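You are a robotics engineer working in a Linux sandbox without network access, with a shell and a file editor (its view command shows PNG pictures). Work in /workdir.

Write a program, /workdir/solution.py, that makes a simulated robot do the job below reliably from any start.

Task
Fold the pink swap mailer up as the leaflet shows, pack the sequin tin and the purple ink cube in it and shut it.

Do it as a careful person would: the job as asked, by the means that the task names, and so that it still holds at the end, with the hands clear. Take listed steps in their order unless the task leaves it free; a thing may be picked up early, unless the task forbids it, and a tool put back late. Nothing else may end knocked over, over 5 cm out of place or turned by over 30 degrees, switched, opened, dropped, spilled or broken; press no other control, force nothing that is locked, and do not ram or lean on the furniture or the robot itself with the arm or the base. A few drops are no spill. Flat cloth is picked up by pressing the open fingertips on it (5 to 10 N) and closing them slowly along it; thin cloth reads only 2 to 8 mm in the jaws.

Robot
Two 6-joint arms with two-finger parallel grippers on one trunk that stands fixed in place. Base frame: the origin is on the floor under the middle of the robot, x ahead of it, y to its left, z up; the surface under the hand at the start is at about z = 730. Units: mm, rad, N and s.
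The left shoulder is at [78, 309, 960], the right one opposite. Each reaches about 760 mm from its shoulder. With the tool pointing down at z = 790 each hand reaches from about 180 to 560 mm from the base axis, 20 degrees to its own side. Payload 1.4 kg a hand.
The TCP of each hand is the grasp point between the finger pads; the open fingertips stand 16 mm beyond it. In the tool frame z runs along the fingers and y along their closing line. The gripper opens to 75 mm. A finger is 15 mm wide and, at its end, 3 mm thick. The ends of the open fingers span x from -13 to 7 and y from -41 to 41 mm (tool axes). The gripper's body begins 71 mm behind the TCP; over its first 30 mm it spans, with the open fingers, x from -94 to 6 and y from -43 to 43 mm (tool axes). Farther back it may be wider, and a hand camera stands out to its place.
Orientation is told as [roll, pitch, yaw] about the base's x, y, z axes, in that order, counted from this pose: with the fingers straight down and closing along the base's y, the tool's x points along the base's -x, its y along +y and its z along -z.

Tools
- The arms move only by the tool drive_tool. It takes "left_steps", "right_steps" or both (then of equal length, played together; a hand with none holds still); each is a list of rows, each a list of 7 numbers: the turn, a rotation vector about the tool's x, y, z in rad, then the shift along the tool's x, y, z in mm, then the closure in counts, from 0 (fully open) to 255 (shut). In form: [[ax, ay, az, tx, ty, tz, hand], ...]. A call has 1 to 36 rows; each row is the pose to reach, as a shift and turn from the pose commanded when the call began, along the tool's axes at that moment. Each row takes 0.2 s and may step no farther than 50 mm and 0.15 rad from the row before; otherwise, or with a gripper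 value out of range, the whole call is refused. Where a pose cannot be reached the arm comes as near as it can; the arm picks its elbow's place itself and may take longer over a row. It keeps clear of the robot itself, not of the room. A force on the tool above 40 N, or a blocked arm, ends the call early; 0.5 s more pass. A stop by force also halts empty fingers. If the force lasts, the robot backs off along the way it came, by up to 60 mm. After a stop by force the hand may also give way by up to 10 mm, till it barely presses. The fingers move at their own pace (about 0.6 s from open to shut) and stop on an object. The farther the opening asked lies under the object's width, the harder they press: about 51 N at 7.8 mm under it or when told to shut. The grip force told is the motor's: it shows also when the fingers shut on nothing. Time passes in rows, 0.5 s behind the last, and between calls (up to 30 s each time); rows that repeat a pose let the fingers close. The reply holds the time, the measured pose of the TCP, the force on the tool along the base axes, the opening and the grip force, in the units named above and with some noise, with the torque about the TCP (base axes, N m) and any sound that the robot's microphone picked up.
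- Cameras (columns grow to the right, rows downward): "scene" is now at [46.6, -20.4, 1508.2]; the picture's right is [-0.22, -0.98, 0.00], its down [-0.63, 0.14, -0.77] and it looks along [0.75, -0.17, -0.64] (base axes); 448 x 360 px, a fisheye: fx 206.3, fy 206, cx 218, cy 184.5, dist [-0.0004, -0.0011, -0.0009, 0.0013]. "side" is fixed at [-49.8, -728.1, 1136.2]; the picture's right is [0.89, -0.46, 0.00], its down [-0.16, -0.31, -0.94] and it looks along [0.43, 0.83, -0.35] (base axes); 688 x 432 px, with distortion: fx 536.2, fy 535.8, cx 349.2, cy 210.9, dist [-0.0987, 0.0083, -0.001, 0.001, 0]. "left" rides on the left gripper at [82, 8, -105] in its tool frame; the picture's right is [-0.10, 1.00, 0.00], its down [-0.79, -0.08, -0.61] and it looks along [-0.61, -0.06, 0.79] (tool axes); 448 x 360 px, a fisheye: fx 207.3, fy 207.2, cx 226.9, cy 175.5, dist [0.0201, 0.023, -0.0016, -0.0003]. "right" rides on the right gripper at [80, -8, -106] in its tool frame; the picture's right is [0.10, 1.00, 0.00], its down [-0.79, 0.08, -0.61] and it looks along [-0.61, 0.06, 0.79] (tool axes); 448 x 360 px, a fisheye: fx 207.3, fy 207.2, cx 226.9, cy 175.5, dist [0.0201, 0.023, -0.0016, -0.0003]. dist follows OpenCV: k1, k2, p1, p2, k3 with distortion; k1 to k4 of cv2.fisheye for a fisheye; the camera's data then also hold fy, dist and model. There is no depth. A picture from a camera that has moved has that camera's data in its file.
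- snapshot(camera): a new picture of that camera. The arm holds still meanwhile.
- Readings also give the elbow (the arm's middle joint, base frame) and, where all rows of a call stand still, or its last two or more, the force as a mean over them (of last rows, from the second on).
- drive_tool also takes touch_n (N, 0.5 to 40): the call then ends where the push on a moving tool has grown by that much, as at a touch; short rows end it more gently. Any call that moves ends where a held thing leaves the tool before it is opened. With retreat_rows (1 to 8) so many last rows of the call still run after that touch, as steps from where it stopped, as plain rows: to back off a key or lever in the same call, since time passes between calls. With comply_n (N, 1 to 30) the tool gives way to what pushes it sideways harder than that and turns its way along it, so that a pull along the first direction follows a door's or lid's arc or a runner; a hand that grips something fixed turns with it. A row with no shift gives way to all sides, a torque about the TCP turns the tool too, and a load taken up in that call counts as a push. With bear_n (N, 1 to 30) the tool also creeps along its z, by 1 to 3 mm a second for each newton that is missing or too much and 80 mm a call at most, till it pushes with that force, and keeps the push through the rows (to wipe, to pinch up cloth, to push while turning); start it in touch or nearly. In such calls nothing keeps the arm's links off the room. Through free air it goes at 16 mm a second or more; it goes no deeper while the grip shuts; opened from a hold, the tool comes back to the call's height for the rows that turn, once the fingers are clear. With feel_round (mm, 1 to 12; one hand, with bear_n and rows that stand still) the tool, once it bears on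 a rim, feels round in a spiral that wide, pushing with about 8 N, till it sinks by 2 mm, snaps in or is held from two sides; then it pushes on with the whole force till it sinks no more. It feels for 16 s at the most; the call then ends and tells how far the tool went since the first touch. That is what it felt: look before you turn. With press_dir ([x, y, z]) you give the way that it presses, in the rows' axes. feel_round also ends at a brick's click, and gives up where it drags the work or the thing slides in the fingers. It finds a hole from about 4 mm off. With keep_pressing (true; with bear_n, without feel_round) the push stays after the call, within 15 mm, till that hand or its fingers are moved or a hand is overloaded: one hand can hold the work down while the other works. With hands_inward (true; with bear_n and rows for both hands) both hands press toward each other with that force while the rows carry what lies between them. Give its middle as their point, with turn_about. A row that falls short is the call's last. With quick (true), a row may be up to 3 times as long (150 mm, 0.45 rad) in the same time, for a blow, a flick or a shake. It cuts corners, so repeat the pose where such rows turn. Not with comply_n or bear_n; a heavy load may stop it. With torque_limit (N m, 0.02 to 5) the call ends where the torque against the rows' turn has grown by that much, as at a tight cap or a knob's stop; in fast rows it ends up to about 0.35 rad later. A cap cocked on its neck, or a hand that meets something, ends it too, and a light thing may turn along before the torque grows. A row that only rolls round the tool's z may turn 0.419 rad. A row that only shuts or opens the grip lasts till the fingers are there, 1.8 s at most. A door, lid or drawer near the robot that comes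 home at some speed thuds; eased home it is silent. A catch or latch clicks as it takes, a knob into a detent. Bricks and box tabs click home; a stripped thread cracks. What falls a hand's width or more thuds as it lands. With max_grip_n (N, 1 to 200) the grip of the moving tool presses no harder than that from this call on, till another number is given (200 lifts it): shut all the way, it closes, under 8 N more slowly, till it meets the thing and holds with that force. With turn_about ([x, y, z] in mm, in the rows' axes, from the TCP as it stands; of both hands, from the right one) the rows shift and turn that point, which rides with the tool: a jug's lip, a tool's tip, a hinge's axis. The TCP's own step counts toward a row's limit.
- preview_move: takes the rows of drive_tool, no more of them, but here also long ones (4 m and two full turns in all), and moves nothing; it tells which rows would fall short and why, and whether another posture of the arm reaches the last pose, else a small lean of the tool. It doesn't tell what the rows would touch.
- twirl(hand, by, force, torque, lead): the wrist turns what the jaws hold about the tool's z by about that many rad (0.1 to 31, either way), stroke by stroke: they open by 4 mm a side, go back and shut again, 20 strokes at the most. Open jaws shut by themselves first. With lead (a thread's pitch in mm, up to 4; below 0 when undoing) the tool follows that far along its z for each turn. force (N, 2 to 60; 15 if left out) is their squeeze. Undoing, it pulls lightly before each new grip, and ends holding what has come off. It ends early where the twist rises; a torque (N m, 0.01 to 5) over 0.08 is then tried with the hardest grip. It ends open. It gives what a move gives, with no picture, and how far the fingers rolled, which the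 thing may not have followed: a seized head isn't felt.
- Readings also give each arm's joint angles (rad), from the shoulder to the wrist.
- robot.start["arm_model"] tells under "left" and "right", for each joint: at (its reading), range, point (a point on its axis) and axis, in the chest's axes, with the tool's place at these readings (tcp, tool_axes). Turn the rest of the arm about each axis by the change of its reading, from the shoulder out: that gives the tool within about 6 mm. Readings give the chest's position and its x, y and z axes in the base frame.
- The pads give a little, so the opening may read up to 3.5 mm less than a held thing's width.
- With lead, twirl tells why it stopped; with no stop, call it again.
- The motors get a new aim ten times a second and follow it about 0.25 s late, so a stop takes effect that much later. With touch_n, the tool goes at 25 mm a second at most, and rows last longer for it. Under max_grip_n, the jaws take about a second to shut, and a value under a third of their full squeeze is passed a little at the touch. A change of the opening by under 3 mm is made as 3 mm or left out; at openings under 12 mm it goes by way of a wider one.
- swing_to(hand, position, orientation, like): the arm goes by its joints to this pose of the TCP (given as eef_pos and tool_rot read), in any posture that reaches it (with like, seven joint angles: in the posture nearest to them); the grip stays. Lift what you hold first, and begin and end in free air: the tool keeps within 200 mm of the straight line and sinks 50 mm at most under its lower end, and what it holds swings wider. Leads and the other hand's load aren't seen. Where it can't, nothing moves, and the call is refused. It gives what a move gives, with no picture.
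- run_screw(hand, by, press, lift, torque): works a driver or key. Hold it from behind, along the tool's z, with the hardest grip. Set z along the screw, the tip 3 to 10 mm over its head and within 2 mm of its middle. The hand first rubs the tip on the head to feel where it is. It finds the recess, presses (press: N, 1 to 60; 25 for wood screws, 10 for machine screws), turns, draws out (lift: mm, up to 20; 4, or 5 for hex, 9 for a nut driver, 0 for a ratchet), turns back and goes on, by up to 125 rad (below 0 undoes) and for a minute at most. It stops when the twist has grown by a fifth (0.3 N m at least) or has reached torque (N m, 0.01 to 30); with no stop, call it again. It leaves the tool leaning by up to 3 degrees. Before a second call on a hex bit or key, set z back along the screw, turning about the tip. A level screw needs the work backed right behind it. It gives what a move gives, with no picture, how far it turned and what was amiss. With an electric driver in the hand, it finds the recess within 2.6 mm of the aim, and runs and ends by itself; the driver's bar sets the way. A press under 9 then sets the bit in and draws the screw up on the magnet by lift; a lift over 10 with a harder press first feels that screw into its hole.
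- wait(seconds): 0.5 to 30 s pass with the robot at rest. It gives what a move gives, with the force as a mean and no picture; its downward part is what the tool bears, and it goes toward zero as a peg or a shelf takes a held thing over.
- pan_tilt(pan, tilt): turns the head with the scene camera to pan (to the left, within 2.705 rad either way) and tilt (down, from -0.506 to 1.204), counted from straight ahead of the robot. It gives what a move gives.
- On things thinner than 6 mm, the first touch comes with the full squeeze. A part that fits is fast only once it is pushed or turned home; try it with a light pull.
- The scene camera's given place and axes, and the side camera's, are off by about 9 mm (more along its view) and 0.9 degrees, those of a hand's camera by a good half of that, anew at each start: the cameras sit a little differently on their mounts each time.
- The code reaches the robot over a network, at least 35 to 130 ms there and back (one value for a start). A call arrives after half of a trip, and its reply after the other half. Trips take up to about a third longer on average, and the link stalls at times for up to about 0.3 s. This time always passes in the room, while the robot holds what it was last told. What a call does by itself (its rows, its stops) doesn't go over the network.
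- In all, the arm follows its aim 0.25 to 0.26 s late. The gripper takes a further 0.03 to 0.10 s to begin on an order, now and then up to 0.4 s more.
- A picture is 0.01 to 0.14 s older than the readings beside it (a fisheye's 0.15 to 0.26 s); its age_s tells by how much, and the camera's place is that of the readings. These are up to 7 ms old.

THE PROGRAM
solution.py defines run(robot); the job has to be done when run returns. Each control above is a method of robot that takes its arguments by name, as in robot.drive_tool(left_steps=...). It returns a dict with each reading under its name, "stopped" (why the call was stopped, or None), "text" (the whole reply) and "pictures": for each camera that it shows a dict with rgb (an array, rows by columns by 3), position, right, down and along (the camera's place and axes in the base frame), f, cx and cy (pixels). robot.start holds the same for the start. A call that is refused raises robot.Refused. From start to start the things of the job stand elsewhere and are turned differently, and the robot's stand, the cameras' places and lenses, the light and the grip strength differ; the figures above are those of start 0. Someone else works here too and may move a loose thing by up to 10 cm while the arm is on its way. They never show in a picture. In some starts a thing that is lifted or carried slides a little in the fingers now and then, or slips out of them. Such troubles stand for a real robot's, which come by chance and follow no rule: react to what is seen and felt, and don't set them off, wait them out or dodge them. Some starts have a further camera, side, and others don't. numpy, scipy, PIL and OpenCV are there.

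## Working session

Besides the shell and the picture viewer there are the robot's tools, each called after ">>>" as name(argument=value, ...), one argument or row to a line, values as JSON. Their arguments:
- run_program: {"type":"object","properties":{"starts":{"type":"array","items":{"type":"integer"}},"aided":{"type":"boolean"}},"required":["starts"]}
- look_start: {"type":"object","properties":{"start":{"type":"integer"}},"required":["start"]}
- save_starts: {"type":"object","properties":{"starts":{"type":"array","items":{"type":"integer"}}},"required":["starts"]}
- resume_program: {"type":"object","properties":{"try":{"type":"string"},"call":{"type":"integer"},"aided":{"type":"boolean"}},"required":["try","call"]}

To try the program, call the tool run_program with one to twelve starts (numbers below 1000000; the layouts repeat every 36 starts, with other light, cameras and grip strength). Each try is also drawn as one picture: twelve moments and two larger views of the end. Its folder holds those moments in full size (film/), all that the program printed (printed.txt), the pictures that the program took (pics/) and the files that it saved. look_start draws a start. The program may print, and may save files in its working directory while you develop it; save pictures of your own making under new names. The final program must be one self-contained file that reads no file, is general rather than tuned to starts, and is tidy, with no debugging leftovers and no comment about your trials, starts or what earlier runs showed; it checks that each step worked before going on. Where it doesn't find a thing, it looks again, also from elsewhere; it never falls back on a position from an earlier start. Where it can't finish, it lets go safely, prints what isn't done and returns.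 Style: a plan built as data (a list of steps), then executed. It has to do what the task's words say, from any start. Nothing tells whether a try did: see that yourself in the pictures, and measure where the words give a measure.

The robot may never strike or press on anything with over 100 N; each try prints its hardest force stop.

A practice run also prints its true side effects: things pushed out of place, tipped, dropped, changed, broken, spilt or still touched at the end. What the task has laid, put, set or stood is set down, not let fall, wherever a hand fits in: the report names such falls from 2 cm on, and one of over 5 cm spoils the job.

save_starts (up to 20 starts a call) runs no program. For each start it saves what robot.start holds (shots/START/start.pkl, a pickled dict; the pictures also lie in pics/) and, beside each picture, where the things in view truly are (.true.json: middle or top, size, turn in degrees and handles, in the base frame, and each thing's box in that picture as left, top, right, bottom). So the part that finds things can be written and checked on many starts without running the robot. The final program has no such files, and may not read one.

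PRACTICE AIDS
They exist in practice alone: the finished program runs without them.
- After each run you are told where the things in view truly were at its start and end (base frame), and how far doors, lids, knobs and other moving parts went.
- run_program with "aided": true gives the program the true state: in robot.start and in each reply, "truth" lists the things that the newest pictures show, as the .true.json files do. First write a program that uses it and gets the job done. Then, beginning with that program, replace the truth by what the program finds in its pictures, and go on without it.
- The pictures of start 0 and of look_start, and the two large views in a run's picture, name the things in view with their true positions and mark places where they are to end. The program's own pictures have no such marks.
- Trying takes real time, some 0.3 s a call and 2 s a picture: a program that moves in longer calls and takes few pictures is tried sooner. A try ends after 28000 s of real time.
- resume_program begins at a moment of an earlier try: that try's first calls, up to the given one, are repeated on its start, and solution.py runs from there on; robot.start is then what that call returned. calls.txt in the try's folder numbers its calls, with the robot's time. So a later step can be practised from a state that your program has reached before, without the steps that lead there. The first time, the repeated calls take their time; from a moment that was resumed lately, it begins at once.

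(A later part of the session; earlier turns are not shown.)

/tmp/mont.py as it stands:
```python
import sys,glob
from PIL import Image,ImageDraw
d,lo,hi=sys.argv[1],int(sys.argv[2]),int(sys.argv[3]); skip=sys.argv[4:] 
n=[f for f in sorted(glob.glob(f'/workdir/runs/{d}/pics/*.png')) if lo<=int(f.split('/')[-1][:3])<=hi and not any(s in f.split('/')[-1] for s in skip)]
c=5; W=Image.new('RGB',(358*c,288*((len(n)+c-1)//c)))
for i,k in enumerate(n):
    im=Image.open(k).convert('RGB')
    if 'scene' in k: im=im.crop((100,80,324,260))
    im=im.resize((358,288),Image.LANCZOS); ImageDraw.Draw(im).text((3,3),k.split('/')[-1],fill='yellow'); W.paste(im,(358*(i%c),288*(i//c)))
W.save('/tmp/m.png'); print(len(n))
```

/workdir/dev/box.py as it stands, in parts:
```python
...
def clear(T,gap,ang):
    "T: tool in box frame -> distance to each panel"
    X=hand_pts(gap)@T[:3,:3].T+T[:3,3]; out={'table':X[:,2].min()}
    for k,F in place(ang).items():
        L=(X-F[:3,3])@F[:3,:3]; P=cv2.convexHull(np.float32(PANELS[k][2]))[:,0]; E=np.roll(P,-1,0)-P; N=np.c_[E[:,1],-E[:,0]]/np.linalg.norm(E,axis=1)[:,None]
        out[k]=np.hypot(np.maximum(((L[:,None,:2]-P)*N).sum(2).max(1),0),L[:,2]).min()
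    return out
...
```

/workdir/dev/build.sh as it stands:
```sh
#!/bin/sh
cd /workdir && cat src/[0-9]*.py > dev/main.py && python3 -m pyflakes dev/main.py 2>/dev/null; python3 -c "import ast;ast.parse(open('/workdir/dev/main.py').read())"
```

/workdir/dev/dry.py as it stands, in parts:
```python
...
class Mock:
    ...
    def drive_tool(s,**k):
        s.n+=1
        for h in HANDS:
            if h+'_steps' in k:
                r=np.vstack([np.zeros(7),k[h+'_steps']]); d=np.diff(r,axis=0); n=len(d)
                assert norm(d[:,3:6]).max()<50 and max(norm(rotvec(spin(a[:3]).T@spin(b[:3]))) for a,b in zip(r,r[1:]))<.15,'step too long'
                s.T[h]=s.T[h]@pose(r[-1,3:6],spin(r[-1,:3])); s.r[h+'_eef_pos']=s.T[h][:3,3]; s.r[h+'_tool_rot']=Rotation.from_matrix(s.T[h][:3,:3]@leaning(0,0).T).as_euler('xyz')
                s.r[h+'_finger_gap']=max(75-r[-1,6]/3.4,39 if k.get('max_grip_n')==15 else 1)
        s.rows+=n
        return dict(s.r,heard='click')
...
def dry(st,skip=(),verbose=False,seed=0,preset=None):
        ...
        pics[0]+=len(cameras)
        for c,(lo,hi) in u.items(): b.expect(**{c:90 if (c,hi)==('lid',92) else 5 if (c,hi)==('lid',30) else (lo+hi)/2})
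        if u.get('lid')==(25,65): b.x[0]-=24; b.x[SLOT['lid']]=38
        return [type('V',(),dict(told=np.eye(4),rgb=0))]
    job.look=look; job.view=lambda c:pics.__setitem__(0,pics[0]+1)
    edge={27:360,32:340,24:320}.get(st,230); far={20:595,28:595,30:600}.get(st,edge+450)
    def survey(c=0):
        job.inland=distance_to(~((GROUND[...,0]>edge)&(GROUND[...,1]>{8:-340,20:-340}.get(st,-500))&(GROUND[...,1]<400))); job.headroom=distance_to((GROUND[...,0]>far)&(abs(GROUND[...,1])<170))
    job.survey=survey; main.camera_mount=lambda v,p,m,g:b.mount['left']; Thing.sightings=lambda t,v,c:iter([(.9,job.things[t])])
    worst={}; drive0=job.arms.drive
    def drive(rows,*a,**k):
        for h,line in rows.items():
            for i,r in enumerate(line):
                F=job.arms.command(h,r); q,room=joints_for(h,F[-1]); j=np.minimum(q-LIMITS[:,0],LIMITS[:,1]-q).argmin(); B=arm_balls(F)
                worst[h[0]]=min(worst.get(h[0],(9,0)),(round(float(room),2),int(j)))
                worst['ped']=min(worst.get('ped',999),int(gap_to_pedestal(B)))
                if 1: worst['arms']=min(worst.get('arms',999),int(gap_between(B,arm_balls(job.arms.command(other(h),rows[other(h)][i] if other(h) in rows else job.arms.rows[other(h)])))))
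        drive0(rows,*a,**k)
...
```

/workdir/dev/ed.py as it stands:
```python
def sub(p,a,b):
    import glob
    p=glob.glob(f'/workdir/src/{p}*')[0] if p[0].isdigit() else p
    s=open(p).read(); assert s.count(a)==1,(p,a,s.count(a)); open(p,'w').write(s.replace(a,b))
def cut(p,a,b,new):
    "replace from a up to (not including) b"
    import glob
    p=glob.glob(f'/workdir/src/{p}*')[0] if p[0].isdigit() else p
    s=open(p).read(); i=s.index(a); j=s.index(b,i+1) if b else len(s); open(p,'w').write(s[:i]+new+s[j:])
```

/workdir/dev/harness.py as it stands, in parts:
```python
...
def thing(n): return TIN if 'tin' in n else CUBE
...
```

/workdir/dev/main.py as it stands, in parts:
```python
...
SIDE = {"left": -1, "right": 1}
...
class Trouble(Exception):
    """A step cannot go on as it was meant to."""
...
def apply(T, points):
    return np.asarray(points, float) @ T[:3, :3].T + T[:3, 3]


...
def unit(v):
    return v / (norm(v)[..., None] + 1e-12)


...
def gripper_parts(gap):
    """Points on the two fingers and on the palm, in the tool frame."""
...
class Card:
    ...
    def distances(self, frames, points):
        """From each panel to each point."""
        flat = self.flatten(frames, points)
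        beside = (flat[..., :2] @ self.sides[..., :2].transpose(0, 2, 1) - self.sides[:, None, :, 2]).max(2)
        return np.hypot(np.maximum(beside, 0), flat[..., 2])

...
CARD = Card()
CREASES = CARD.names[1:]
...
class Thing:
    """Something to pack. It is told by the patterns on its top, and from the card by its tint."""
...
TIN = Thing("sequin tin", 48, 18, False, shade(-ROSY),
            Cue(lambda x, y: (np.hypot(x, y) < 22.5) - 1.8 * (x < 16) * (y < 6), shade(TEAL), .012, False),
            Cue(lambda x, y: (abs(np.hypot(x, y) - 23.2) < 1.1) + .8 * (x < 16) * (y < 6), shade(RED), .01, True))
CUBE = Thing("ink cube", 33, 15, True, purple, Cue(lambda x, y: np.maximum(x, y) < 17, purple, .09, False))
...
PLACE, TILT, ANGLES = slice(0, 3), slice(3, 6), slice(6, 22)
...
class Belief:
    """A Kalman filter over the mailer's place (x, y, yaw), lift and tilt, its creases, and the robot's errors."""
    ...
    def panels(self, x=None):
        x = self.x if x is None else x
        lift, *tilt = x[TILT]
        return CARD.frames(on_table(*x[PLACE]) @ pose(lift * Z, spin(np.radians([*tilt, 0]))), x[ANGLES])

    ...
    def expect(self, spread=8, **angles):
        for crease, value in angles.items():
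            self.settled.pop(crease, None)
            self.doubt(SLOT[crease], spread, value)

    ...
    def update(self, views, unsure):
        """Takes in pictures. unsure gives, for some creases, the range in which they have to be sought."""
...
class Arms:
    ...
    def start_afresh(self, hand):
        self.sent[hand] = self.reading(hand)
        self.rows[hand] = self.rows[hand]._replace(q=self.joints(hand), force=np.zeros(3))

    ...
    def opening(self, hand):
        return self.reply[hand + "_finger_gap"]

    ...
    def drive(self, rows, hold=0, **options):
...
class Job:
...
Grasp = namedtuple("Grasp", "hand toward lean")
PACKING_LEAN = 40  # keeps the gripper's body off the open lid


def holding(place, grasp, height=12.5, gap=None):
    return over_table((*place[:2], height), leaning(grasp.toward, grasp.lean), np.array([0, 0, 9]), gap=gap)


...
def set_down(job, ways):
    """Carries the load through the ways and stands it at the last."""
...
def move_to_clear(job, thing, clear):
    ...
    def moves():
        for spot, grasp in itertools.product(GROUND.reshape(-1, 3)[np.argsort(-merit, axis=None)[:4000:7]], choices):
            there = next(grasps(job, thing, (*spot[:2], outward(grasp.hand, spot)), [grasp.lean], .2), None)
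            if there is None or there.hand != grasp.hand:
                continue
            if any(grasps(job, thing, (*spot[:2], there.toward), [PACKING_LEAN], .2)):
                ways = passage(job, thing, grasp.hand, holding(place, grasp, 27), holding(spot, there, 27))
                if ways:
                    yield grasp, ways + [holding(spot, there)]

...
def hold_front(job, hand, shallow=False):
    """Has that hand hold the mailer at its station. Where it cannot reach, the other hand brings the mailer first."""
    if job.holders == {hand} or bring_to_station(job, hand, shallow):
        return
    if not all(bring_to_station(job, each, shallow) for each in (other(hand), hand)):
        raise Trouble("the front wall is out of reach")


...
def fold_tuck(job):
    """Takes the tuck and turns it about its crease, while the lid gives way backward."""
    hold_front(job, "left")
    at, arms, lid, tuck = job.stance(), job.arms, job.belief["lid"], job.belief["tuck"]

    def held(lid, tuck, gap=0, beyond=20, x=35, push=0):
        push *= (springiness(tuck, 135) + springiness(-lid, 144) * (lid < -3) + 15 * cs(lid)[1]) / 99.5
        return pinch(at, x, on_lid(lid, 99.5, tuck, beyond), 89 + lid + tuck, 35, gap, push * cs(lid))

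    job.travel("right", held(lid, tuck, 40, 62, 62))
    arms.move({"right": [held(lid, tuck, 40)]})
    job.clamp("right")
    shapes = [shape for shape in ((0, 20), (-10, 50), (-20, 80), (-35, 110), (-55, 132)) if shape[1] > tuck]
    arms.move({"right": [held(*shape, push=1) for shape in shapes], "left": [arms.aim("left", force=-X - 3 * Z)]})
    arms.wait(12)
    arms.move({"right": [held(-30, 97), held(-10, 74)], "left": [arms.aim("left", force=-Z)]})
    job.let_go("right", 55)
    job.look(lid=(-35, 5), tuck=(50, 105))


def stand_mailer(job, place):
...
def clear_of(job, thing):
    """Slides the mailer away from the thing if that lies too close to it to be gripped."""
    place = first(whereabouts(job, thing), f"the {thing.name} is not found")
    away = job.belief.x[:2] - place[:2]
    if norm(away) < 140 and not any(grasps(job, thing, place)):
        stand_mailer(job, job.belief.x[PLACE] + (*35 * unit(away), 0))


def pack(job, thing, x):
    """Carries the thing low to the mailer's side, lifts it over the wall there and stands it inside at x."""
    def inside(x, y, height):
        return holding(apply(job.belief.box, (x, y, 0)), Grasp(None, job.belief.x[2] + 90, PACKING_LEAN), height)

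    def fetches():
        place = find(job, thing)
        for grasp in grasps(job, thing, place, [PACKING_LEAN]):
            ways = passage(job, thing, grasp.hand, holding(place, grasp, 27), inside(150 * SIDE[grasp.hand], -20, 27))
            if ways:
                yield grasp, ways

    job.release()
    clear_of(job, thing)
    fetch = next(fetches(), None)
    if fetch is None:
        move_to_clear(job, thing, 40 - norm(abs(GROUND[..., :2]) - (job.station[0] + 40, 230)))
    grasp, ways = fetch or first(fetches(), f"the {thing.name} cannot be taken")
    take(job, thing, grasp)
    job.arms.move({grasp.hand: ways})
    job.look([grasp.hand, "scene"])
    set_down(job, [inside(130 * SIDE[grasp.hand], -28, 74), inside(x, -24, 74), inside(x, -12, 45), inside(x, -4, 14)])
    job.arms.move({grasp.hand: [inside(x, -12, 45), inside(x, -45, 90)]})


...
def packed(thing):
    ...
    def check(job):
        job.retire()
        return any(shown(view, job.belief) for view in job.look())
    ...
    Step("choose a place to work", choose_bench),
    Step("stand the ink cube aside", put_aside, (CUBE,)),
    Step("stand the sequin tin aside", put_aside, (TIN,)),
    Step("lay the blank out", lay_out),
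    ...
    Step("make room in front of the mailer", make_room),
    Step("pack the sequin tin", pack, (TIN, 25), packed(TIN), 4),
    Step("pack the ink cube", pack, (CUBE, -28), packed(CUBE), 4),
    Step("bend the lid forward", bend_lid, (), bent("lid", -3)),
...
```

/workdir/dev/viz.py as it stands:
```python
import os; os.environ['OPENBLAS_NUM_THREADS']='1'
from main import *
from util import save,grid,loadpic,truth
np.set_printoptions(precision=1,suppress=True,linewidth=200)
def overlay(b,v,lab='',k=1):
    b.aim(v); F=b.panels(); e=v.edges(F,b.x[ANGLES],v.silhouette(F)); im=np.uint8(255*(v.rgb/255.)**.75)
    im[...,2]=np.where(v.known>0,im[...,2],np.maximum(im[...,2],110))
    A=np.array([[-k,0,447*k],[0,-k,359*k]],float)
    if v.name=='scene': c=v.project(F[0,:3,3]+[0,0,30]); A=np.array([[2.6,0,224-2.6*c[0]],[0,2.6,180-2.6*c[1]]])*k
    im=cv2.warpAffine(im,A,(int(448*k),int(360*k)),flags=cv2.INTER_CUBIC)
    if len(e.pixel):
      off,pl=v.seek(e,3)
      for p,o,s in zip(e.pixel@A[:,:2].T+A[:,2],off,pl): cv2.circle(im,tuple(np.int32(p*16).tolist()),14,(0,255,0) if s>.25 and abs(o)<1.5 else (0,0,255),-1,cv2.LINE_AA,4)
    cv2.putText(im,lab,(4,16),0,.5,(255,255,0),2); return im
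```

```bash
cd /workdir/dev; python3 - <<'E'
import sys; sys.path.insert(0,'/workdir/dev')
from ed import *
sub('82','''PACKING_LEAN = 40  # keeps the gripper's body off the open lid
''','''PACKING_LEAN = 40  # keeps the gripper's body off the open lid
LOW, OVER_WALL = 31, 82  # carrying heights; the second leaves room for a load that has slid down in the fingers
''')
sub('82','holding(place, grasp, 27), holding(spot, there, 27)','holding(place, grasp, LOW), holding(spot, there, LOW)')
sub('88','holding(place, grasp, 27), inside(150 * SIDE[grasp.hand], -20, 27))','holding(place, grasp, LOW), inside(150 * SIDE[grasp.hand], -20, LOW))')
sub('88','''        stand_mailer(job, job.belief.x[PLACE] + (*35 * unit(away), 0))
''','''        hold_front(job, "left")
        stand_mailer(job, job.belief.x[PLACE] + (*35 * unit(away), 0))
        job.things.pop(thing, None)
''')
sub('88','''    set_down(job, [inside(130 * SIDE[grasp.hand], -28, 74), inside(x, -24, 74), inside(x, -12, 45), inside(x, -4, 14)])
''','''    if job.arms.opening(grasp.hand) < .8 * thing.width:
        raise Trouble(f"the {thing.name} has slipped out")
    set_down(job, [inside(130 * SIDE[grasp.hand], -28, OVER_WALL), inside(x, -24, OVER_WALL),
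                   inside(x, -12, 48), inside(x, -4, 14)])
    del job.things[thing]
''')
sub('99','packed(TIN), 4','packed(TIN), 6')
sub('99','packed(CUBE), 4','packed(CUBE), 6')
sub('99','put_aside, (CUBE,))','put_aside, (CUBE,), tries=5)')
sub('99','put_aside, (TIN,))','put_aside, (TIN,), tries=5)')
E
sh build.sh; cat > /tmp/cl.py <<'E'
import sys; sys.path.insert(0,'/workdir/dev')
from viz import *
b=Belief(); b.x[PLACE]=445,0,-96
b.expect(**{c:89 for c in CREASES})
def inside(x,y,h): return holding(apply(b.box,(x,y,0)),Grasp(None,-6,40),h)
for lid in (-20,-12,-5,0,6):
  b.expect(lid=lid,tuck=78,left_wing=92,right_wing=92); P=b.panels()
  for H,m in ((74,45),(82,48)):
    W=[(150,-20,31),(130,-28,H),(25,-24,H),(25,-12,m),(25,-4,14)]; r=[]
    for a,c in zip(W,W[1:]):
        g=l=s=99
        for p in np.linspace(a,c,15):
            g=min(g,CARD.distances(P,apply(inside(*p).T,np.vstack(gripper_parts(46))))[1:].min())
            ring=lambda zs:np.array([(p[0]+24*np.cos(t),p[1]+24*np.sin(t),max(p[2]+z,3)) for t in np.arange(0,6.3,.2) for z in zs])
            l=min(l,CARD.distances(P,apply(b.box,ring((-12.5,-3,5.5))))[1:].min()); s=min(s,CARD.distances(P,apply(b.box,ring((-27,-18,-9))))[1:].min())
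        r.append((round(g),round(l),round(s)))
    print(lid,H,r)
E
python3 /tmp/cl.py; grep -h "look pack" ../runs/1*/log.txt ../runs/09*/log.txt | grep -o " L=[-0-9]*" | sort | uniq -c | tr '\n' ' '
```

```text
-20 74 [(26, 28, 24), (16, 13, 0), (22, 9, 4), (9, 16, 15)]
-20 82 [(27, 30, 25), (24, 21, 6), (23, 11, 6), (9, 16, 15)]
-12 74 [(26, 28, 24), (16, 13, 0), (22, 9, 4), (9, 16, 15)]
-12 82 [(27, 30, 25), (24, 21, 6), (23, 11, 6), (9, 16, 15)]
-5 74 [(26, 28, 24), (16, 13, 0), (11, 9, 4), (1, 16, 15)]
-5 82 [(27, 30, 25), (24, 21, 6), (12, 11, 6), (1, 16, 15)]
0 74 [(26, 28, 24), (16, 13, 0), (5, 9, 4), (0, 16, 15)]
0 82 [(27, 30, 25), (24, 16, 6), (8, 11, 6), (0, 16, 15)]
6 74 [(26, 28, 24), (13, 13, 0), (1, 9, 4), (0, 16, 15)]
6 82 [(27, 30, 25), (14, 11, 6), (0, 11, 6), (0, 16, 15)]
      5  L=-10      10  L=-11       9  L=-12       4  L=-13       1  L=-14       1  L=-5       5  L=-7       5  L=-8       7  L=-9 
```

```bash
cd /workdir; sed -i 's/OVER_WALL = 31, 82/OVER_WALL = 31, 84/' src/82_things.py; sh dev/build.sh; python3 - <<'E'
import sys; sys.path.insert(0,'/workdir/dev')
from ed import *
sub('/workdir/dev/dry.py',"Thing.sightings=lambda t,v,c:iter([(.9,job.things[t])])","seen={}; Thing.sightings=lambda t,v,c:iter([(.9,{**seen,**job.things}[t])])")
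sub('/workdir/dev/dry.py',"    def drive(rows,*a,**k):\n","    def drive(rows,*a,**k):\n        seen.update(job.things)\n")
E
((python3 dev/dry.py "range(0,18)" 1 q; python3 dev/near.py tin) & (python3 dev/dry.py "range(18,36)" 1 q; python3 dev/near.py cube); wait); awk 'length>120' dev/main.py; cp dev/main.py solution.py; cp dev/main.py dev/sol_112.py
```

```text
18 FAIL 23 pack the sequin tin the sequin tin has slipped out {'r': (0.32, 2), 'ped': 26, 'arms': 426} ['pack:1685']
19 FAIL 23 pack the sequin tin the sequin tin has slipped out {'r': (0.47, 3), 'ped': 77, 'arms': 426} ['pack:1685']
20 FAIL 23 pack the sequin tin the sequin tin has slipped out {'r': (0.47, 3), 'ped': 77, 'arms': 426} ['pack:1685']
21 FAIL 23 pack the sequin tin the sequin tin has slipped out {'r': (0.28, 2), 'ped': 37, 'arms': 426} ['pack:1685']
22 FAIL 23 pack the sequin tin the sequin tin has slipped out {'r': (0.4, 2), 'ped': 57, 'arms': 426} ['pack:1685']
23 FAIL 23 pack the sequin tin the sequin tin has slipped out {'r': (0.47, 3), 'ped': 77, 'arms': 426} ['pack:1685']
24 FAIL 23 pack the sequin tin the sequin tin has slipped out {'r': (0.47, 3), 'ped': 77, 'arms': 426} ['pack:1685']
25 FAIL 23 pack the sequin tin the sequin tin has slipped out {'r': (0.47, 3), 'ped': 77, 'arms': 426} ['pack:1685']
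26 FAIL 23 pack the sequin tin the sequin tin has slipped out {'r': (0.42, 2), 'ped': 58, 'arms': 426} ['pack:1685']
27 FAIL 23 pack the sequin tin the sequin tin has slipped out {'r': (0.47, 3), 'ped': 82, 'arms': 438} ['pack:1685']
28 FAIL 23 pack the sequin tin the sequin tin has slipped out {'r': (0.47, 3), 'ped': 77, 'arms': 426} ['pack:1685']
29 FAIL 23 pack the sequin tin the sequin tin has slipped out {'r': (0.47, 3), 'ped': 77, 'arms': 426} ['pack:1685']
30 FAIL 23 pack the sequin tin the sequin tin has slipped out {'r': (0.47, 3), 'ped': 77, 'arms': 426} ['pack:1685']
31 FAIL 23 pack the sequin tin the sequin tin has slipped out {'r': (0.47, 3), 'ped': 77, 'arms': 426} ['pack:1685']
32 FAIL 23 pack the sequin tin the sequin tin has slipped out {'r': (0.47, 3), 'ped': 82, 'arms': 438} ['pack:1685']
33 FAIL 23 pack the sequin tin the sequin tin has slipped out {'r': (0.3, 2), 'ped': 40, 'arms': 426} ['pack:1685']
34 FAIL 23 pack the sequin tin the sequin tin has slipped out {'r': (0.47, 3), 'ped': 77, 'arms': 426} ['pack:1685']
35 FAIL 23 pack the sequin tin the sequin tin has slipped out {'r': (0.47, 3), 'ped': 77, 'arms': 426} ['pack:1685']
0 FAIL 23 pack the sequin tin the sequin tin has slipped out {'r': (0.32, 2), 'ped': 26, 'arms': 426} ['pack:1685']
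1 FAIL 23 pack the sequin tin the sequin tin has slipped out {'r': (0.28, 2), 'ped': 26, 'arms': 426} ['pack:1685']
2 FAIL 23 pack the sequin tin the sequin tin has slipped out {'r': (0.47, 3), 'ped': 77, 'arms': 426} ['pack:1685']
3 FAIL 23 pack the sequin tin the sequin tin has slipped out {'r': (0.26, 2), 'ped': 27, 'arms': 426} ['pack:1685']
4 FAIL 23 pack the sequin tin the sequin tin has slipped out {'r': (0.47, 3), 'ped': 77, 'arms': 426} ['pack:1685']
5 FAIL 23 pack the sequin tin the sequin tin has slipped out {'r': (0.47, 3), 'ped': 77, 'arms': 426} ['pack:1685']
6 FAIL 23 pack the sequin tin the sequin tin has slipped out {'r': (0.3, 2), 'ped': 40, 'arms': 426} ['pack:1685']
7 FAIL 23 pack the sequin tin the sequin tin has slipped out {'r': (0.47, 3), 'ped': 77, 'arms': 426} ['pack:1685']
8 FAIL 23 pack the sequin tin the sequin tin has slipped out {'r': (0.29, 2), 'ped': 39, 'arms': 426} ['pack:1685']
9 FAIL 23 pack the sequin tin the sequin tin has slipped out {'r': (0.26, 2), 'ped': 37, 'arms': 426} ['pack:1685']
10 FAIL 23 pack the sequin tin the sequin tin has slipped out {'r': (0.47, 3), 'ped': 77, 'arms': 426} ['pack:1685']
11 FAIL 23 pack the sequin tin the sequin tin has slipped out {'r': (0.27, 2), 'ped': 33, 'arms': 426} ['pack:1685']
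12 FAIL 23 pack the sequin tin the sequin tin has slipped out {'r': (0.33, 2), 'ped': 27, 'arms': 426} ['pack:1685']
13 FAIL 23 pack the sequin tin the sequin tin has slipped out {'r': (0.47, 3), 'ped': 77, 'arms': 426} ['pack:1685']
14 FAIL 23 pack the sequin tin the sequin tin has slipped out {'r': (0.37, 2), 'ped': 44, 'arms': 426} ['pack:1685']
15 FAIL 23 pack the sequin tin the sequin tin has slipped out {'r': (0.47, 3), 'ped': 77, 'arms': 426} ['pack:1685']
16 FAIL 23 pack the sequin tin the sequin tin has slipped out {'r': (0.47, 3), 'ped': 77, 'arms': 426} ['pack:1685']
17 FAIL 23 pack the sequin tin the sequin tin has slipped out {'r': (0.27, 2), 'ped': 33, 'arms': 426} ['pack:1685']
sequin tin 0 ?????? | ?????? | ?????? | ?????? front ??????
ink cube -6 ?????? | ?????? | ?????? | ?????? front ??????
ink cube 16 ?????? | ?????? | ?????? | ?????? front ??????
ink cube 39 ?????? | ?????? | ?????? | ?????? front ??????
ink cube 62 ?????? | ?????? | ?????? | ?????? front ???p??
```

>>> resume_program(
  try="109_start5457",
  call=59,
)

```text
start 5457: the program ran to its end; ended at 1086 s after 513 calls; force stops 0; side effects: none; picture: runs/112_start5457/film.png
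truly, at the start (base frame, mm): pink swap mailer middle [360.0, -2.0, 731.0], turned -112.0 degrees; sequin tin middle [254.0, -206.0, 739.0], turned 147.0 degrees; pink swap mailer inside top [363.0, -3.0, 732.0], turned -112.0 degrees; purple ink cube middle [270.0, 240.0, 739.0], turned -63.0 degrees; pink swap mailer left front ear middle [329.0, 119.0, 731.0], turned to -0.0 degrees (shut 90.0, open 0.0); pink swap mailer left outer wall middle [399.0, 96.0, 731.0], turned to -0.0 degrees (shut 90.0, open 0.0); pink swap mailer left wall top middle [409.0, 120.0, 731.0], turned to -0.0 degrees (shut 90.0, open 0.0); pink swap mailer left inner wall middle [419.0, 144.0, 731.0], turned to -0.0 degrees (shut 90.0, open 0.0); pink swap mailer front wall middle [290.0, 26.0, 731.0], turned to 0.0 degrees (shut 90.0, open 0.0); pink swap mailer right front ear middle [254.0, -67.0, 731.0], turned to -0.0 degrees (shut 90.0, open 0.0); pink swap mailer right wall top middle [310.0, -123.0, 731.0], turned to -0.0 degrees (shut 90.0, open 0.0); pink swap mailer right inner wall middle [301.0, -147.0, 731.0], turned to -0.0 degrees (shut 90.0, open 0.0); pink swap mailer right outer wall middle [320.0, -99.0, 731.0], turned to -0.0 degrees (shut 90.0, open 0.0); pink swap mailer left back ear middle [465.0, 64.0, 731.0], turned to 0.0 degrees (shut 90.0, open 0.0); pink swap mailer right back ear middle [390.0, -122.0, 731.0], turned to 0.0 degrees (shut 90.0, open 0.0); pink swap mailer back wall middle [429.0, -30.0, 731.0], turned to -0.0 degrees (shut 90.0, open 0.0)
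truly, at the end (base frame, mm): pink swap mailer middle [418.0, 2.0, 731.0], turned -93.0 degrees; sequin tin middle [410.0, -26.0, 741.0], turned 66.0 degrees; purple ink cube middle [415.0, 26.0, 741.0], turned -5.0 degrees; purple pennant middle [352.0, 510.0, 738.0], turned -90.0 degrees; teal pennant middle [282.0, 535.0, 738.0], turned -90.0 degrees; letter r sticker middle [422.0, 535.0, 738.0], turned -90.0 degrees; yellow pennant middle [352.0, 585.0, 738.0], turned -90.0 degrees; beige release board middle [387.0, 582.0, 732.0], turned -90.0 degrees; letter t sticker middle [492.0, 510.0, 738.0], turned -90.0 degrees; pink pennant middle [282.0, 635.0, 738.0], turned -90.0 degrees; letter c sticker middle [422.0, 635.0, 738.0], turned -90.0 degrees; letter u sticker middle [492.0, 585.0, 738.0], turned -90.0 degrees; pink swap mailer left wall top middle [423.0, 81.0, 779.0], turned to 88.3 degrees (shut 90.0, open 0.0); pink swap mailer left front ear middle [393.0, 82.0, 754.0], turned to 89.4 degrees (shut 90.0, open 0.0); pink swap mailer left outer wall middle [423.0, 83.0, 755.0], turned to 89.4 degrees (shut 90.0, open 0.0); pink swap mailer left inner wall middle [423.0, 78.0, 756.0], turned to 90.8 degrees (shut 90.0, open 0.0)
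truly, parts that move: pink swap mailer left front ear turns from 90 (shut) to 0 (open) degrees: -0 at the start, -0 to 159.5 on the way, 89.4 at the end; pink swap mailer left outer wall turns from 90 (shut) to 0 (open) degrees: -0 at the start, -0 to 90.5 on the way, 89.4 at the end; pink swap mailer left wall top turns from 90 (shut) to 0 (open) degrees: -0 at the start, -0.1 to 101.7 on the way, 88.3 at the end; pink swap mailer left inner wall turns from 90 (shut) to 0 (open) degrees: -0 at the start, -0.1 to 106.9 on the way, 90.8 at the end; pink swap mailer front wall turns from 90 (shut) to 0 (open) degrees: 0 at the start, 0 to 90.7 on the way, 89.1 at the end; pink swap mailer right front ear turns from 90 (shut) to 0 (open) degrees: -0 at the start, -0 to 152.9 on the way, 89.4 at the end; pink swap mailer right wall top turns from 90 (shut) to 0 (open) degrees: -0 at the start, -0 to 103.3 on the way, 89.1 at the end; pink swap mailer right inner wall turns from 90 (shut) to 0 (open) degrees: -0 at the start, -0 to 107.2 on the way, 90 at the end
The mailer is folded, packed and shut.
```

```bash
cd /workdir; sed -i "s/39 if k.get('max_grip_n')==15/39 if s.mg==15/; s/^        s.n+=1$/        s.n+=1; s.mg=k.get('max_grip_n',getattr(s,'mg',200))/" dev/dry.py; ((python3 dev/dry.py "range(0,18)" 1 q; python3 dev/near.py tin) & (python3 dev/dry.py "range(18,36)" 1 q; python3 dev/near.py cube); wait); ls runs/112_start5457/pics | grep png | tail -36 | tr '\n' ' '; python3 /tmp/mont.py 112_start5457 520 667 right
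```

```text
sequin tin 0 ...... | ...... | ...... | ...... front ......
ink cube -6 ...... | ...... | ...... | ...... front ......
ink cube 16 ...... | ...... | ...... | ...... front ......
ink cube 39 ...... | ...... | ...... | ...... front ......
ink cube 62 ...... | ...... | ...... | ...... front ...p..
491_left.png 492_right.png 493_scene.png 501_left.png 502_right.png 503_scene.png 506_right.png 512_right.png 513_scene.png 520_left.png 521_right.png 522_scene.png 525_left.png 536_left.png 542_left.png 543_scene.png 550_left.png 551_right.png 552_scene.png 553_left.png 554_right.png 555_scene.png 558_left.png 564_left.png 565_right.png 577_left.png 578_right.png 579_scene.png 585_left.png 586_right.png 594_left.png 595_right.png 596_scene.png 611_left.png 612_right.png 613_scene.png 19
```

View /tmp/m.png

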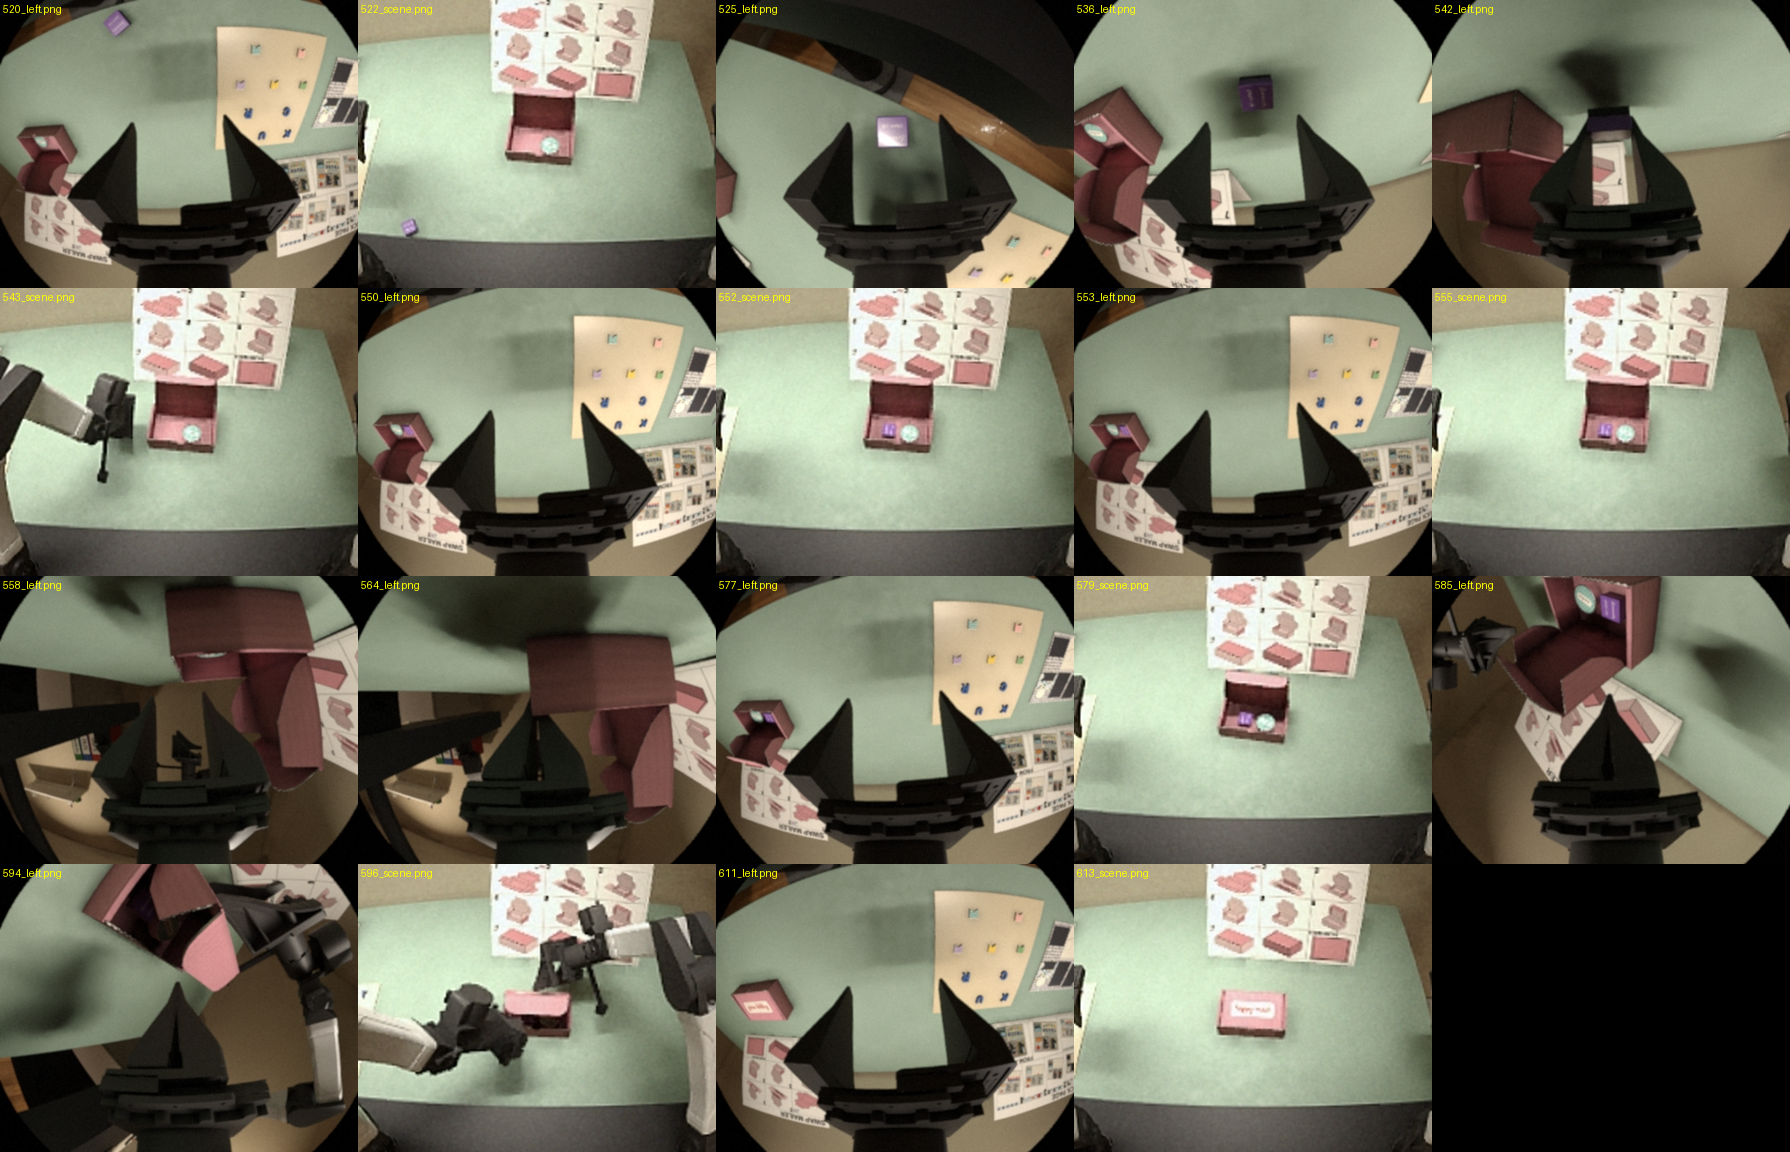

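```bash
cd /workdir; sed -n '63,100p' dev/harness.py; cat > solution.py <<'E'
import sys; sys.path.insert(0,'/workdir/dev'); import harness
def run(robot): harness.run(robot,until=24)
E
```

```text
def run(robot,resume=None,until=None,extra=None,first=None):
    global LOG,spy
    View.__init__=init; Arms.swing=swing; Thing.sightings=sight; Job.look=look; Arms.move=move; LOG=open('log.txt','w'); spy=Spy(robot); job=Job(spy); k0=0; t0=time.time()
    main.print=lambda *a:(log('PRINT',*a),print(spy.n,*a))
    if resume:
        job,k0,spy.n=pickle.load(open(f'/workdir/runs/{resume[0]}/ck_{resume[1]}.pkl','rb')); job.robot=job.arms.robot=spy
        job.things={thing(t.name):p for t,p in job.things.items()}
        for k,v in vars(Job(spy)).items(): vars(job).setdefault(k,v)
    JOB[0]=job
    for k,step in enumerate(PLAN):
        if k<(k0 if first is None else first): continue
        log('STEP',k,step.name)
        bad=main.carry_out(job,step)
        if bad: print('FAILED',k,step.name); break
        job.robot=job.arms.robot=None; pickle.dump((job,k+1,spy.n),open(f'ck_{spy.n}.pkl','wb')); job.robot=job.arms.robot=spy
        if k==until: break
    if extra: extra(job)
    log('END',f'sim {spy.t:.0f} real {time.time()-t0:.0f} cpu {time.process_time():.0f} pics {spy.pics}')
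def tell(job,lab='',cam='scene'):
    spy.T={}; spy.snapshot(camera=cam); m=spy.T.get('pink swap mailer')
    log('TRUE',lab,m and (m['centre'],m['yaw'],m['tilt']),' '.join(f"{ab(SH[n[17:]])}={t['now']:.0f}" for n,t in spy.T.items() if n[17:] in SH and 'now' in t and (abs(t['now']-89.5)>2 or SH[n[17:]] in('lid','tuck'))))
def ck(job,k=99):
    job.robot=job.arms.robot=None; pickle.dump((job,k,spy.n),open(f'ck_{spy.n}.pkl','wb')); job.robot=job.arms.robot=spy; log('CK')
def auto(robot,runs,**k):
    """resume from whichever checkpoint of those runs matches robot.start"""
    import glob
    best=None
    for f in glob.glob(f'/workdir/runs/{runs}*/ck_*.pkl'):
        r=pickle.load(open(f,'rb'))[0].arms.reply
        d=abs(r['t']-robot.start['t'])+sum(np.linalg.norm(np.subtract(r[h+'_eef_pos'],robot.start[h+'_eef_pos'])) for h in HANDS)
        if best is None or d<best[0]: best=(d,f)
    p=best[1].split('/'); print('resume',p[-2],p[-1],round(best[0],2))
    run(robot,resume=(p[-2],int(p[-1][3:-4])),**k)
```

>>> run_program(
  starts=[5457],
  aided=true,
)

```text
start 5457: the program ran to its end; ended at 906 s after 482 calls; force stops 0; side effects: none; picture: runs/113_start5457/film.png
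truly, at the start (base frame, mm): pink swap mailer middle [360.0, -2.0, 731.0], turned -112.0 degrees; sequin tin middle [254.0, -206.0, 739.0], turned 147.0 degrees; pink swap mailer inside top [363.0, -3.0, 732.0], turned -112.0 degrees; purple ink cube middle [270.0, 240.0, 739.0], turned -63.0 degrees; pink swap mailer left front ear middle [329.0, 119.0, 731.0], turned to -0.0 degrees (shut 90.0, open 0.0); pink swap mailer left outer wall middle [399.0, 96.0, 731.0], turned to -0.0 degrees (shut 90.0, open 0.0); pink swap mailer left wall top middle [409.0, 120.0, 731.0], turned to -0.0 degrees (shut 90.0, open 0.0); pink swap mailer left inner wall middle [419.0, 144.0, 731.0], turned to -0.0 degrees (shut 90.0, open 0.0); pink swap mailer front wall middle [290.0, 26.0, 731.0], turned to 0.0 degrees (shut 90.0, open 0.0); pink swap mailer right front ear middle [254.0, -67.0, 731.0], turned to -0.0 degrees (shut 90.0, open 0.0); pink swap mailer right wall top middle [310.0, -123.0, 731.0], turned to -0.0 degrees (shut 90.0, open 0.0); pink swap mailer right inner wall middle [301.0, -147.0, 731.0], turned to -0.0 degrees (shut 90.0, open 0.0); pink swap mailer right outer wall middle [320.0, -99.0, 731.0], turned to -0.0 degrees (shut 90.0, open 0.0); pink swap mailer left back ear middle [465.0, 64.0, 731.0], turned to 0.0 degrees (shut 90.0, open 0.0); pink swap mailer right back ear middle [390.0, -122.0, 731.0], turned to 0.0 degrees (shut 90.0, open 0.0); pink swap mailer back wall middle [429.0, -30.0, 731.0], turned to -0.0 degrees (shut 90.0, open 0.0)
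truly, at the end (base frame, mm): pink swap mailer middle [446.0, -3.0, 731.0], turned -97.0 degrees; sequin tin middle [435.0, -24.0, 741.0], turned 63.0 degrees; pink swap mailer inside top [450.0, -3.0, 732.0], turned -97.0 degrees; purple ink cube middle [441.0, 25.0, 741.0], turned -97.0 degrees; purple pennant middle [352.0, 510.0, 738.0], turned -90.0 degrees; teal pennant middle [282.0, 535.0, 738.0], turned -90.0 degrees; letter r sticker middle [422.0, 535.0, 738.0], turned -90.0 degrees; yellow pennant middle [352.0, 585.0, 738.0], turned -90.0 degrees; beige release board middle [387.0, 582.0, 732.0], turned -90.0 degrees; letter t sticker middle [492.0, 510.0, 738.0], turned -90.0 degrees; pink pennant middle [282.0, 635.0, 738.0], turned -90.0 degrees; letter u sticker middle [492.0, 585.0, 738.0], turned -90.0 degrees; letter c sticker middle [422.0, 635.0, 738.0], turned -90.0 degrees; pink swap mailer left front ear middle [426.0, 79.0, 754.0], turned to 89.4 degrees (shut 90.0, open 0.0); pink swap mailer left wall top middle [455.0, 75.0, 779.0], turned to 88.2 degrees (shut 90.0, open 0.0); pink swap mailer right wall top middle [437.0, -81.0, 779.0], turned to 88.5 degrees (shut 90.0, open 0.0)
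truly, parts that move: pink swap mailer left front ear turns from 90 (shut) to 0 (open) degrees: -0 at the start, -0 to 152.8 on the way, 89.4 at the end; pink swap mailer left outer wall turns from 90 (shut) to 0 (open) degrees: -0 at the start, -0 to 90.5 on the way, 89.4 at the end; pink swap mailer left wall top turns from 90 (shut) to 0 (open) degrees: -0 at the start, -0.5 to 103 on the way, 88.2 at the end; pink swap mailer left inner wall turns from 90 (shut) to 0 (open) degrees: -0 at the start, -0.4 to 107.7 on the way, 90.9 at the end; pink swap mailer front wall turns from 90 (shut) to 0 (open) degrees: 0 at the start, 0 to 90.6 on the way, 89.2 at the end; pink swap mailer right front ear turns from 90 (shut) to 0 (open) degrees: -0 at the start, -0 to 154.4 on the way, 89.4 at the end; pink swap mailer right wall top turns from 90 (shut) to 0 (open) degrees: -0 at the start, -0 to 103.2 on the way, 88.5 at the end; pink swap mailer right inner wall turns from 90 (shut) to 0 (open) degrees: -0 at the start, -0 to 108.2 on the way, 90.7 at the end
57 stand the ink cube aside: stopped in row 9 (left hand): the held thing left the tool; the commanded pose is now the measured one
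```

```bash
cd /workdir; ls runs/113_start5457/ck_* | tail -30 | tr '\n' ' '; cat > solution.py <<'E'
import sys,glob; sys.path.insert(0,'/workdir/dev'); import harness,main
def run(robot):
    n=sorted(int(f.split('_')[-1][:-4]) for f in glob.glob('/workdir/runs/113_start5457/ck_*'))[-2]
    co=main.carry_out; fresh=[1]
    def carry(job,step):
        if fresh:
            fresh.clear(); job.arms.reply=robot.start; job.things={}
            for h in main.HANDS: job.arms.start_afresh(h)
            print('packed?',step.check(job))
        return co(job,step)
    main.carry_out=carry
    harness.run(robot,resume=('113_start5457',n))
E
```

```text
runs/113_start5457/ck_130.pkl runs/113_start5457/ck_143.pkl runs/113_start5457/ck_156.pkl runs/113_start5457/ck_194.pkl runs/113_start5457/ck_206.pkl runs/113_start5457/ck_219.pkl runs/113_start5457/ck_23.pkl runs/113_start5457/ck_233.pkl runs/113_start5457/ck_255.pkl runs/113_start5457/ck_262.pkl runs/113_start5457/ck_288.pkl runs/113_start5457/ck_295.pkl runs/113_start5457/ck_319.pkl runs/113_start5457/ck_356.pkl runs/113_start5457/ck_382.pkl runs/113_start5457/ck_39.pkl runs/113_start5457/ck_405.pkl runs/113_start5457/ck_43.pkl runs/113_start5457/ck_434.pkl runs/113_start5457/ck_444.pkl runs/113_start5457/ck_463.pkl runs/113_start5457/ck_482.pkl runs/113_start5457/ck_7.pkl runs/113_start5457/ck_81.pkl runs/113_start5457/ck_96.pkl 
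```

>>> resume_program(
  try="111_start5457",
  call=516,
  aided=true,
)

```text
start 5457: the program ran to its end; ended at 1194 s after 119 calls; force stops 0; side effects: none; picture: runs/114_start5457/film.png
truly, at the start (base frame, mm): pink swap mailer middle [360.0, -2.0, 731.0], turned -112.0 degrees; sequin tin middle [254.0, -206.0, 739.0], turned 147.0 degrees; pink swap mailer inside top [363.0, -3.0, 732.0], turned -112.0 degrees; purple ink cube middle [270.0, 240.0, 739.0], turned -63.0 degrees; pink swap mailer left front ear middle [329.0, 119.0, 731.0], turned to -0.0 degrees (shut 90.0, open 0.0); pink swap mailer left outer wall middle [399.0, 96.0, 731.0], turned to -0.0 degrees (shut 90.0, open 0.0); pink swap mailer left wall top middle [409.0, 120.0, 731.0], turned to -0.0 degrees (shut 90.0, open 0.0); pink swap mailer left inner wall middle [419.0, 144.0, 731.0], turned to -0.0 degrees (shut 90.0, open 0.0); pink swap mailer front wall middle [290.0, 26.0, 731.0], turned to 0.0 degrees (shut 90.0, open 0.0); pink swap mailer right front ear middle [254.0, -67.0, 731.0], turned to -0.0 degrees (shut 90.0, open 0.0); pink swap mailer right wall top middle [310.0, -123.0, 731.0], turned to -0.0 degrees (shut 90.0, open 0.0); pink swap mailer right inner wall middle [301.0, -147.0, 731.0], turned to -0.0 degrees (shut 90.0, open 0.0); pink swap mailer right outer wall middle [320.0, -99.0, 731.0], turned to -0.0 degrees (shut 90.0, open 0.0); pink swap mailer left back ear middle [465.0, 64.0, 731.0], turned to 0.0 degrees (shut 90.0, open 0.0); pink swap mailer right back ear middle [390.0, -122.0, 731.0], turned to 0.0 degrees (shut 90.0, open 0.0); pink swap mailer back wall middle [429.0, -30.0, 731.0], turned to -0.0 degrees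 (shut 90.0, open 0.0)
truly, at the end (base frame, mm): pink swap mailer middle [428.0, -1.0, 731.0], turned -96.0 degrees; sequin tin middle [420.0, -29.0, 741.0], turned 64.0 degrees; purple ink cube middle [427.0, 19.0, 741.0], turned -8.0 degrees; purple pennant middle [352.0, 510.0, 738.0], turned -90.0 degrees; teal pennant middle [282.0, 535.0, 738.0], turned -90.0 degrees; letter r sticker middle [422.0, 535.0, 738.0], turned -90.0 degrees; yellow pennant middle [352.0, 585.0, 738.0], turned -90.0 degrees; beige release board middle [387.0, 582.0, 732.0], turned -90.0 degrees; letter t sticker middle [492.0, 510.0, 738.0], turned -90.0 degrees; pink pennant middle [282.0, 635.0, 738.0], turned -90.0 degrees; letter u sticker middle [492.0, 585.0, 738.0], turned -90.0 degrees; letter c sticker middle [422.0, 635.0, 738.0], turned -90.0 degrees; pink swap mailer left front ear middle [406.0, 80.0, 754.0], turned to 89.4 degrees (shut 90.0, open 0.0); pink swap mailer left wall top middle [436.0, 77.0, 779.0], turned to 88.3 degrees (shut 90.0, open 0.0); pink swap mailer right wall top middle [420.0, -79.0, 779.0], turned to 88.3 degrees (shut 90.0, open 0.0); pink swap mailer left outer wall middle [436.0, 80.0, 755.0], turned to 89.4 degrees (shut 90.0, open 0.0)
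truly, parts that move: pink swap mailer left front ear turns from 90 (shut) to 0 (open) degrees: -0 at the start, -0 to 159.6 on the way, 89.4 at the end; pink swap mailer left outer wall turns from 90 (shut) to 0 (open) degrees: -0 at the start, -0 to 90.5 on the way, 89.4 at the end; pink swap mailer left wall top turns from 90 (shut) to 0 (open) degrees: -0 at the start, -0.9 to 103 on the way, 88.3 at the end; pink swap mailer left inner wall turns from 90 (shut) to 0 (open) degrees: -0 at the start, -0.7 to 108.9 on the way, 90.9 at the end; pink swap mailer front wall turns from 90 (shut) to 0 (open) degrees: 0 at the start, 0 to 91.3 on the way, 89 at the end; pink swap mailer right front ear turns from 90 (shut) to 0 (open) degrees: -0 at the start, -0 to 151.5 on the way, 89.4 at the end; pink swap mailer right wall top turns from 90 (shut) to 0 (open) degrees: -0 at the start, -0 to 103.4 on the way, 88.3 at the end; pink swap mailer right inner wall turns from 90 (shut) to 0 (open) degrees: -0 at the start, -0 to 107.3 on the way, 90.8 at the end
packed? True
508 pack the ink cube: the ink cube is not found within reach
```

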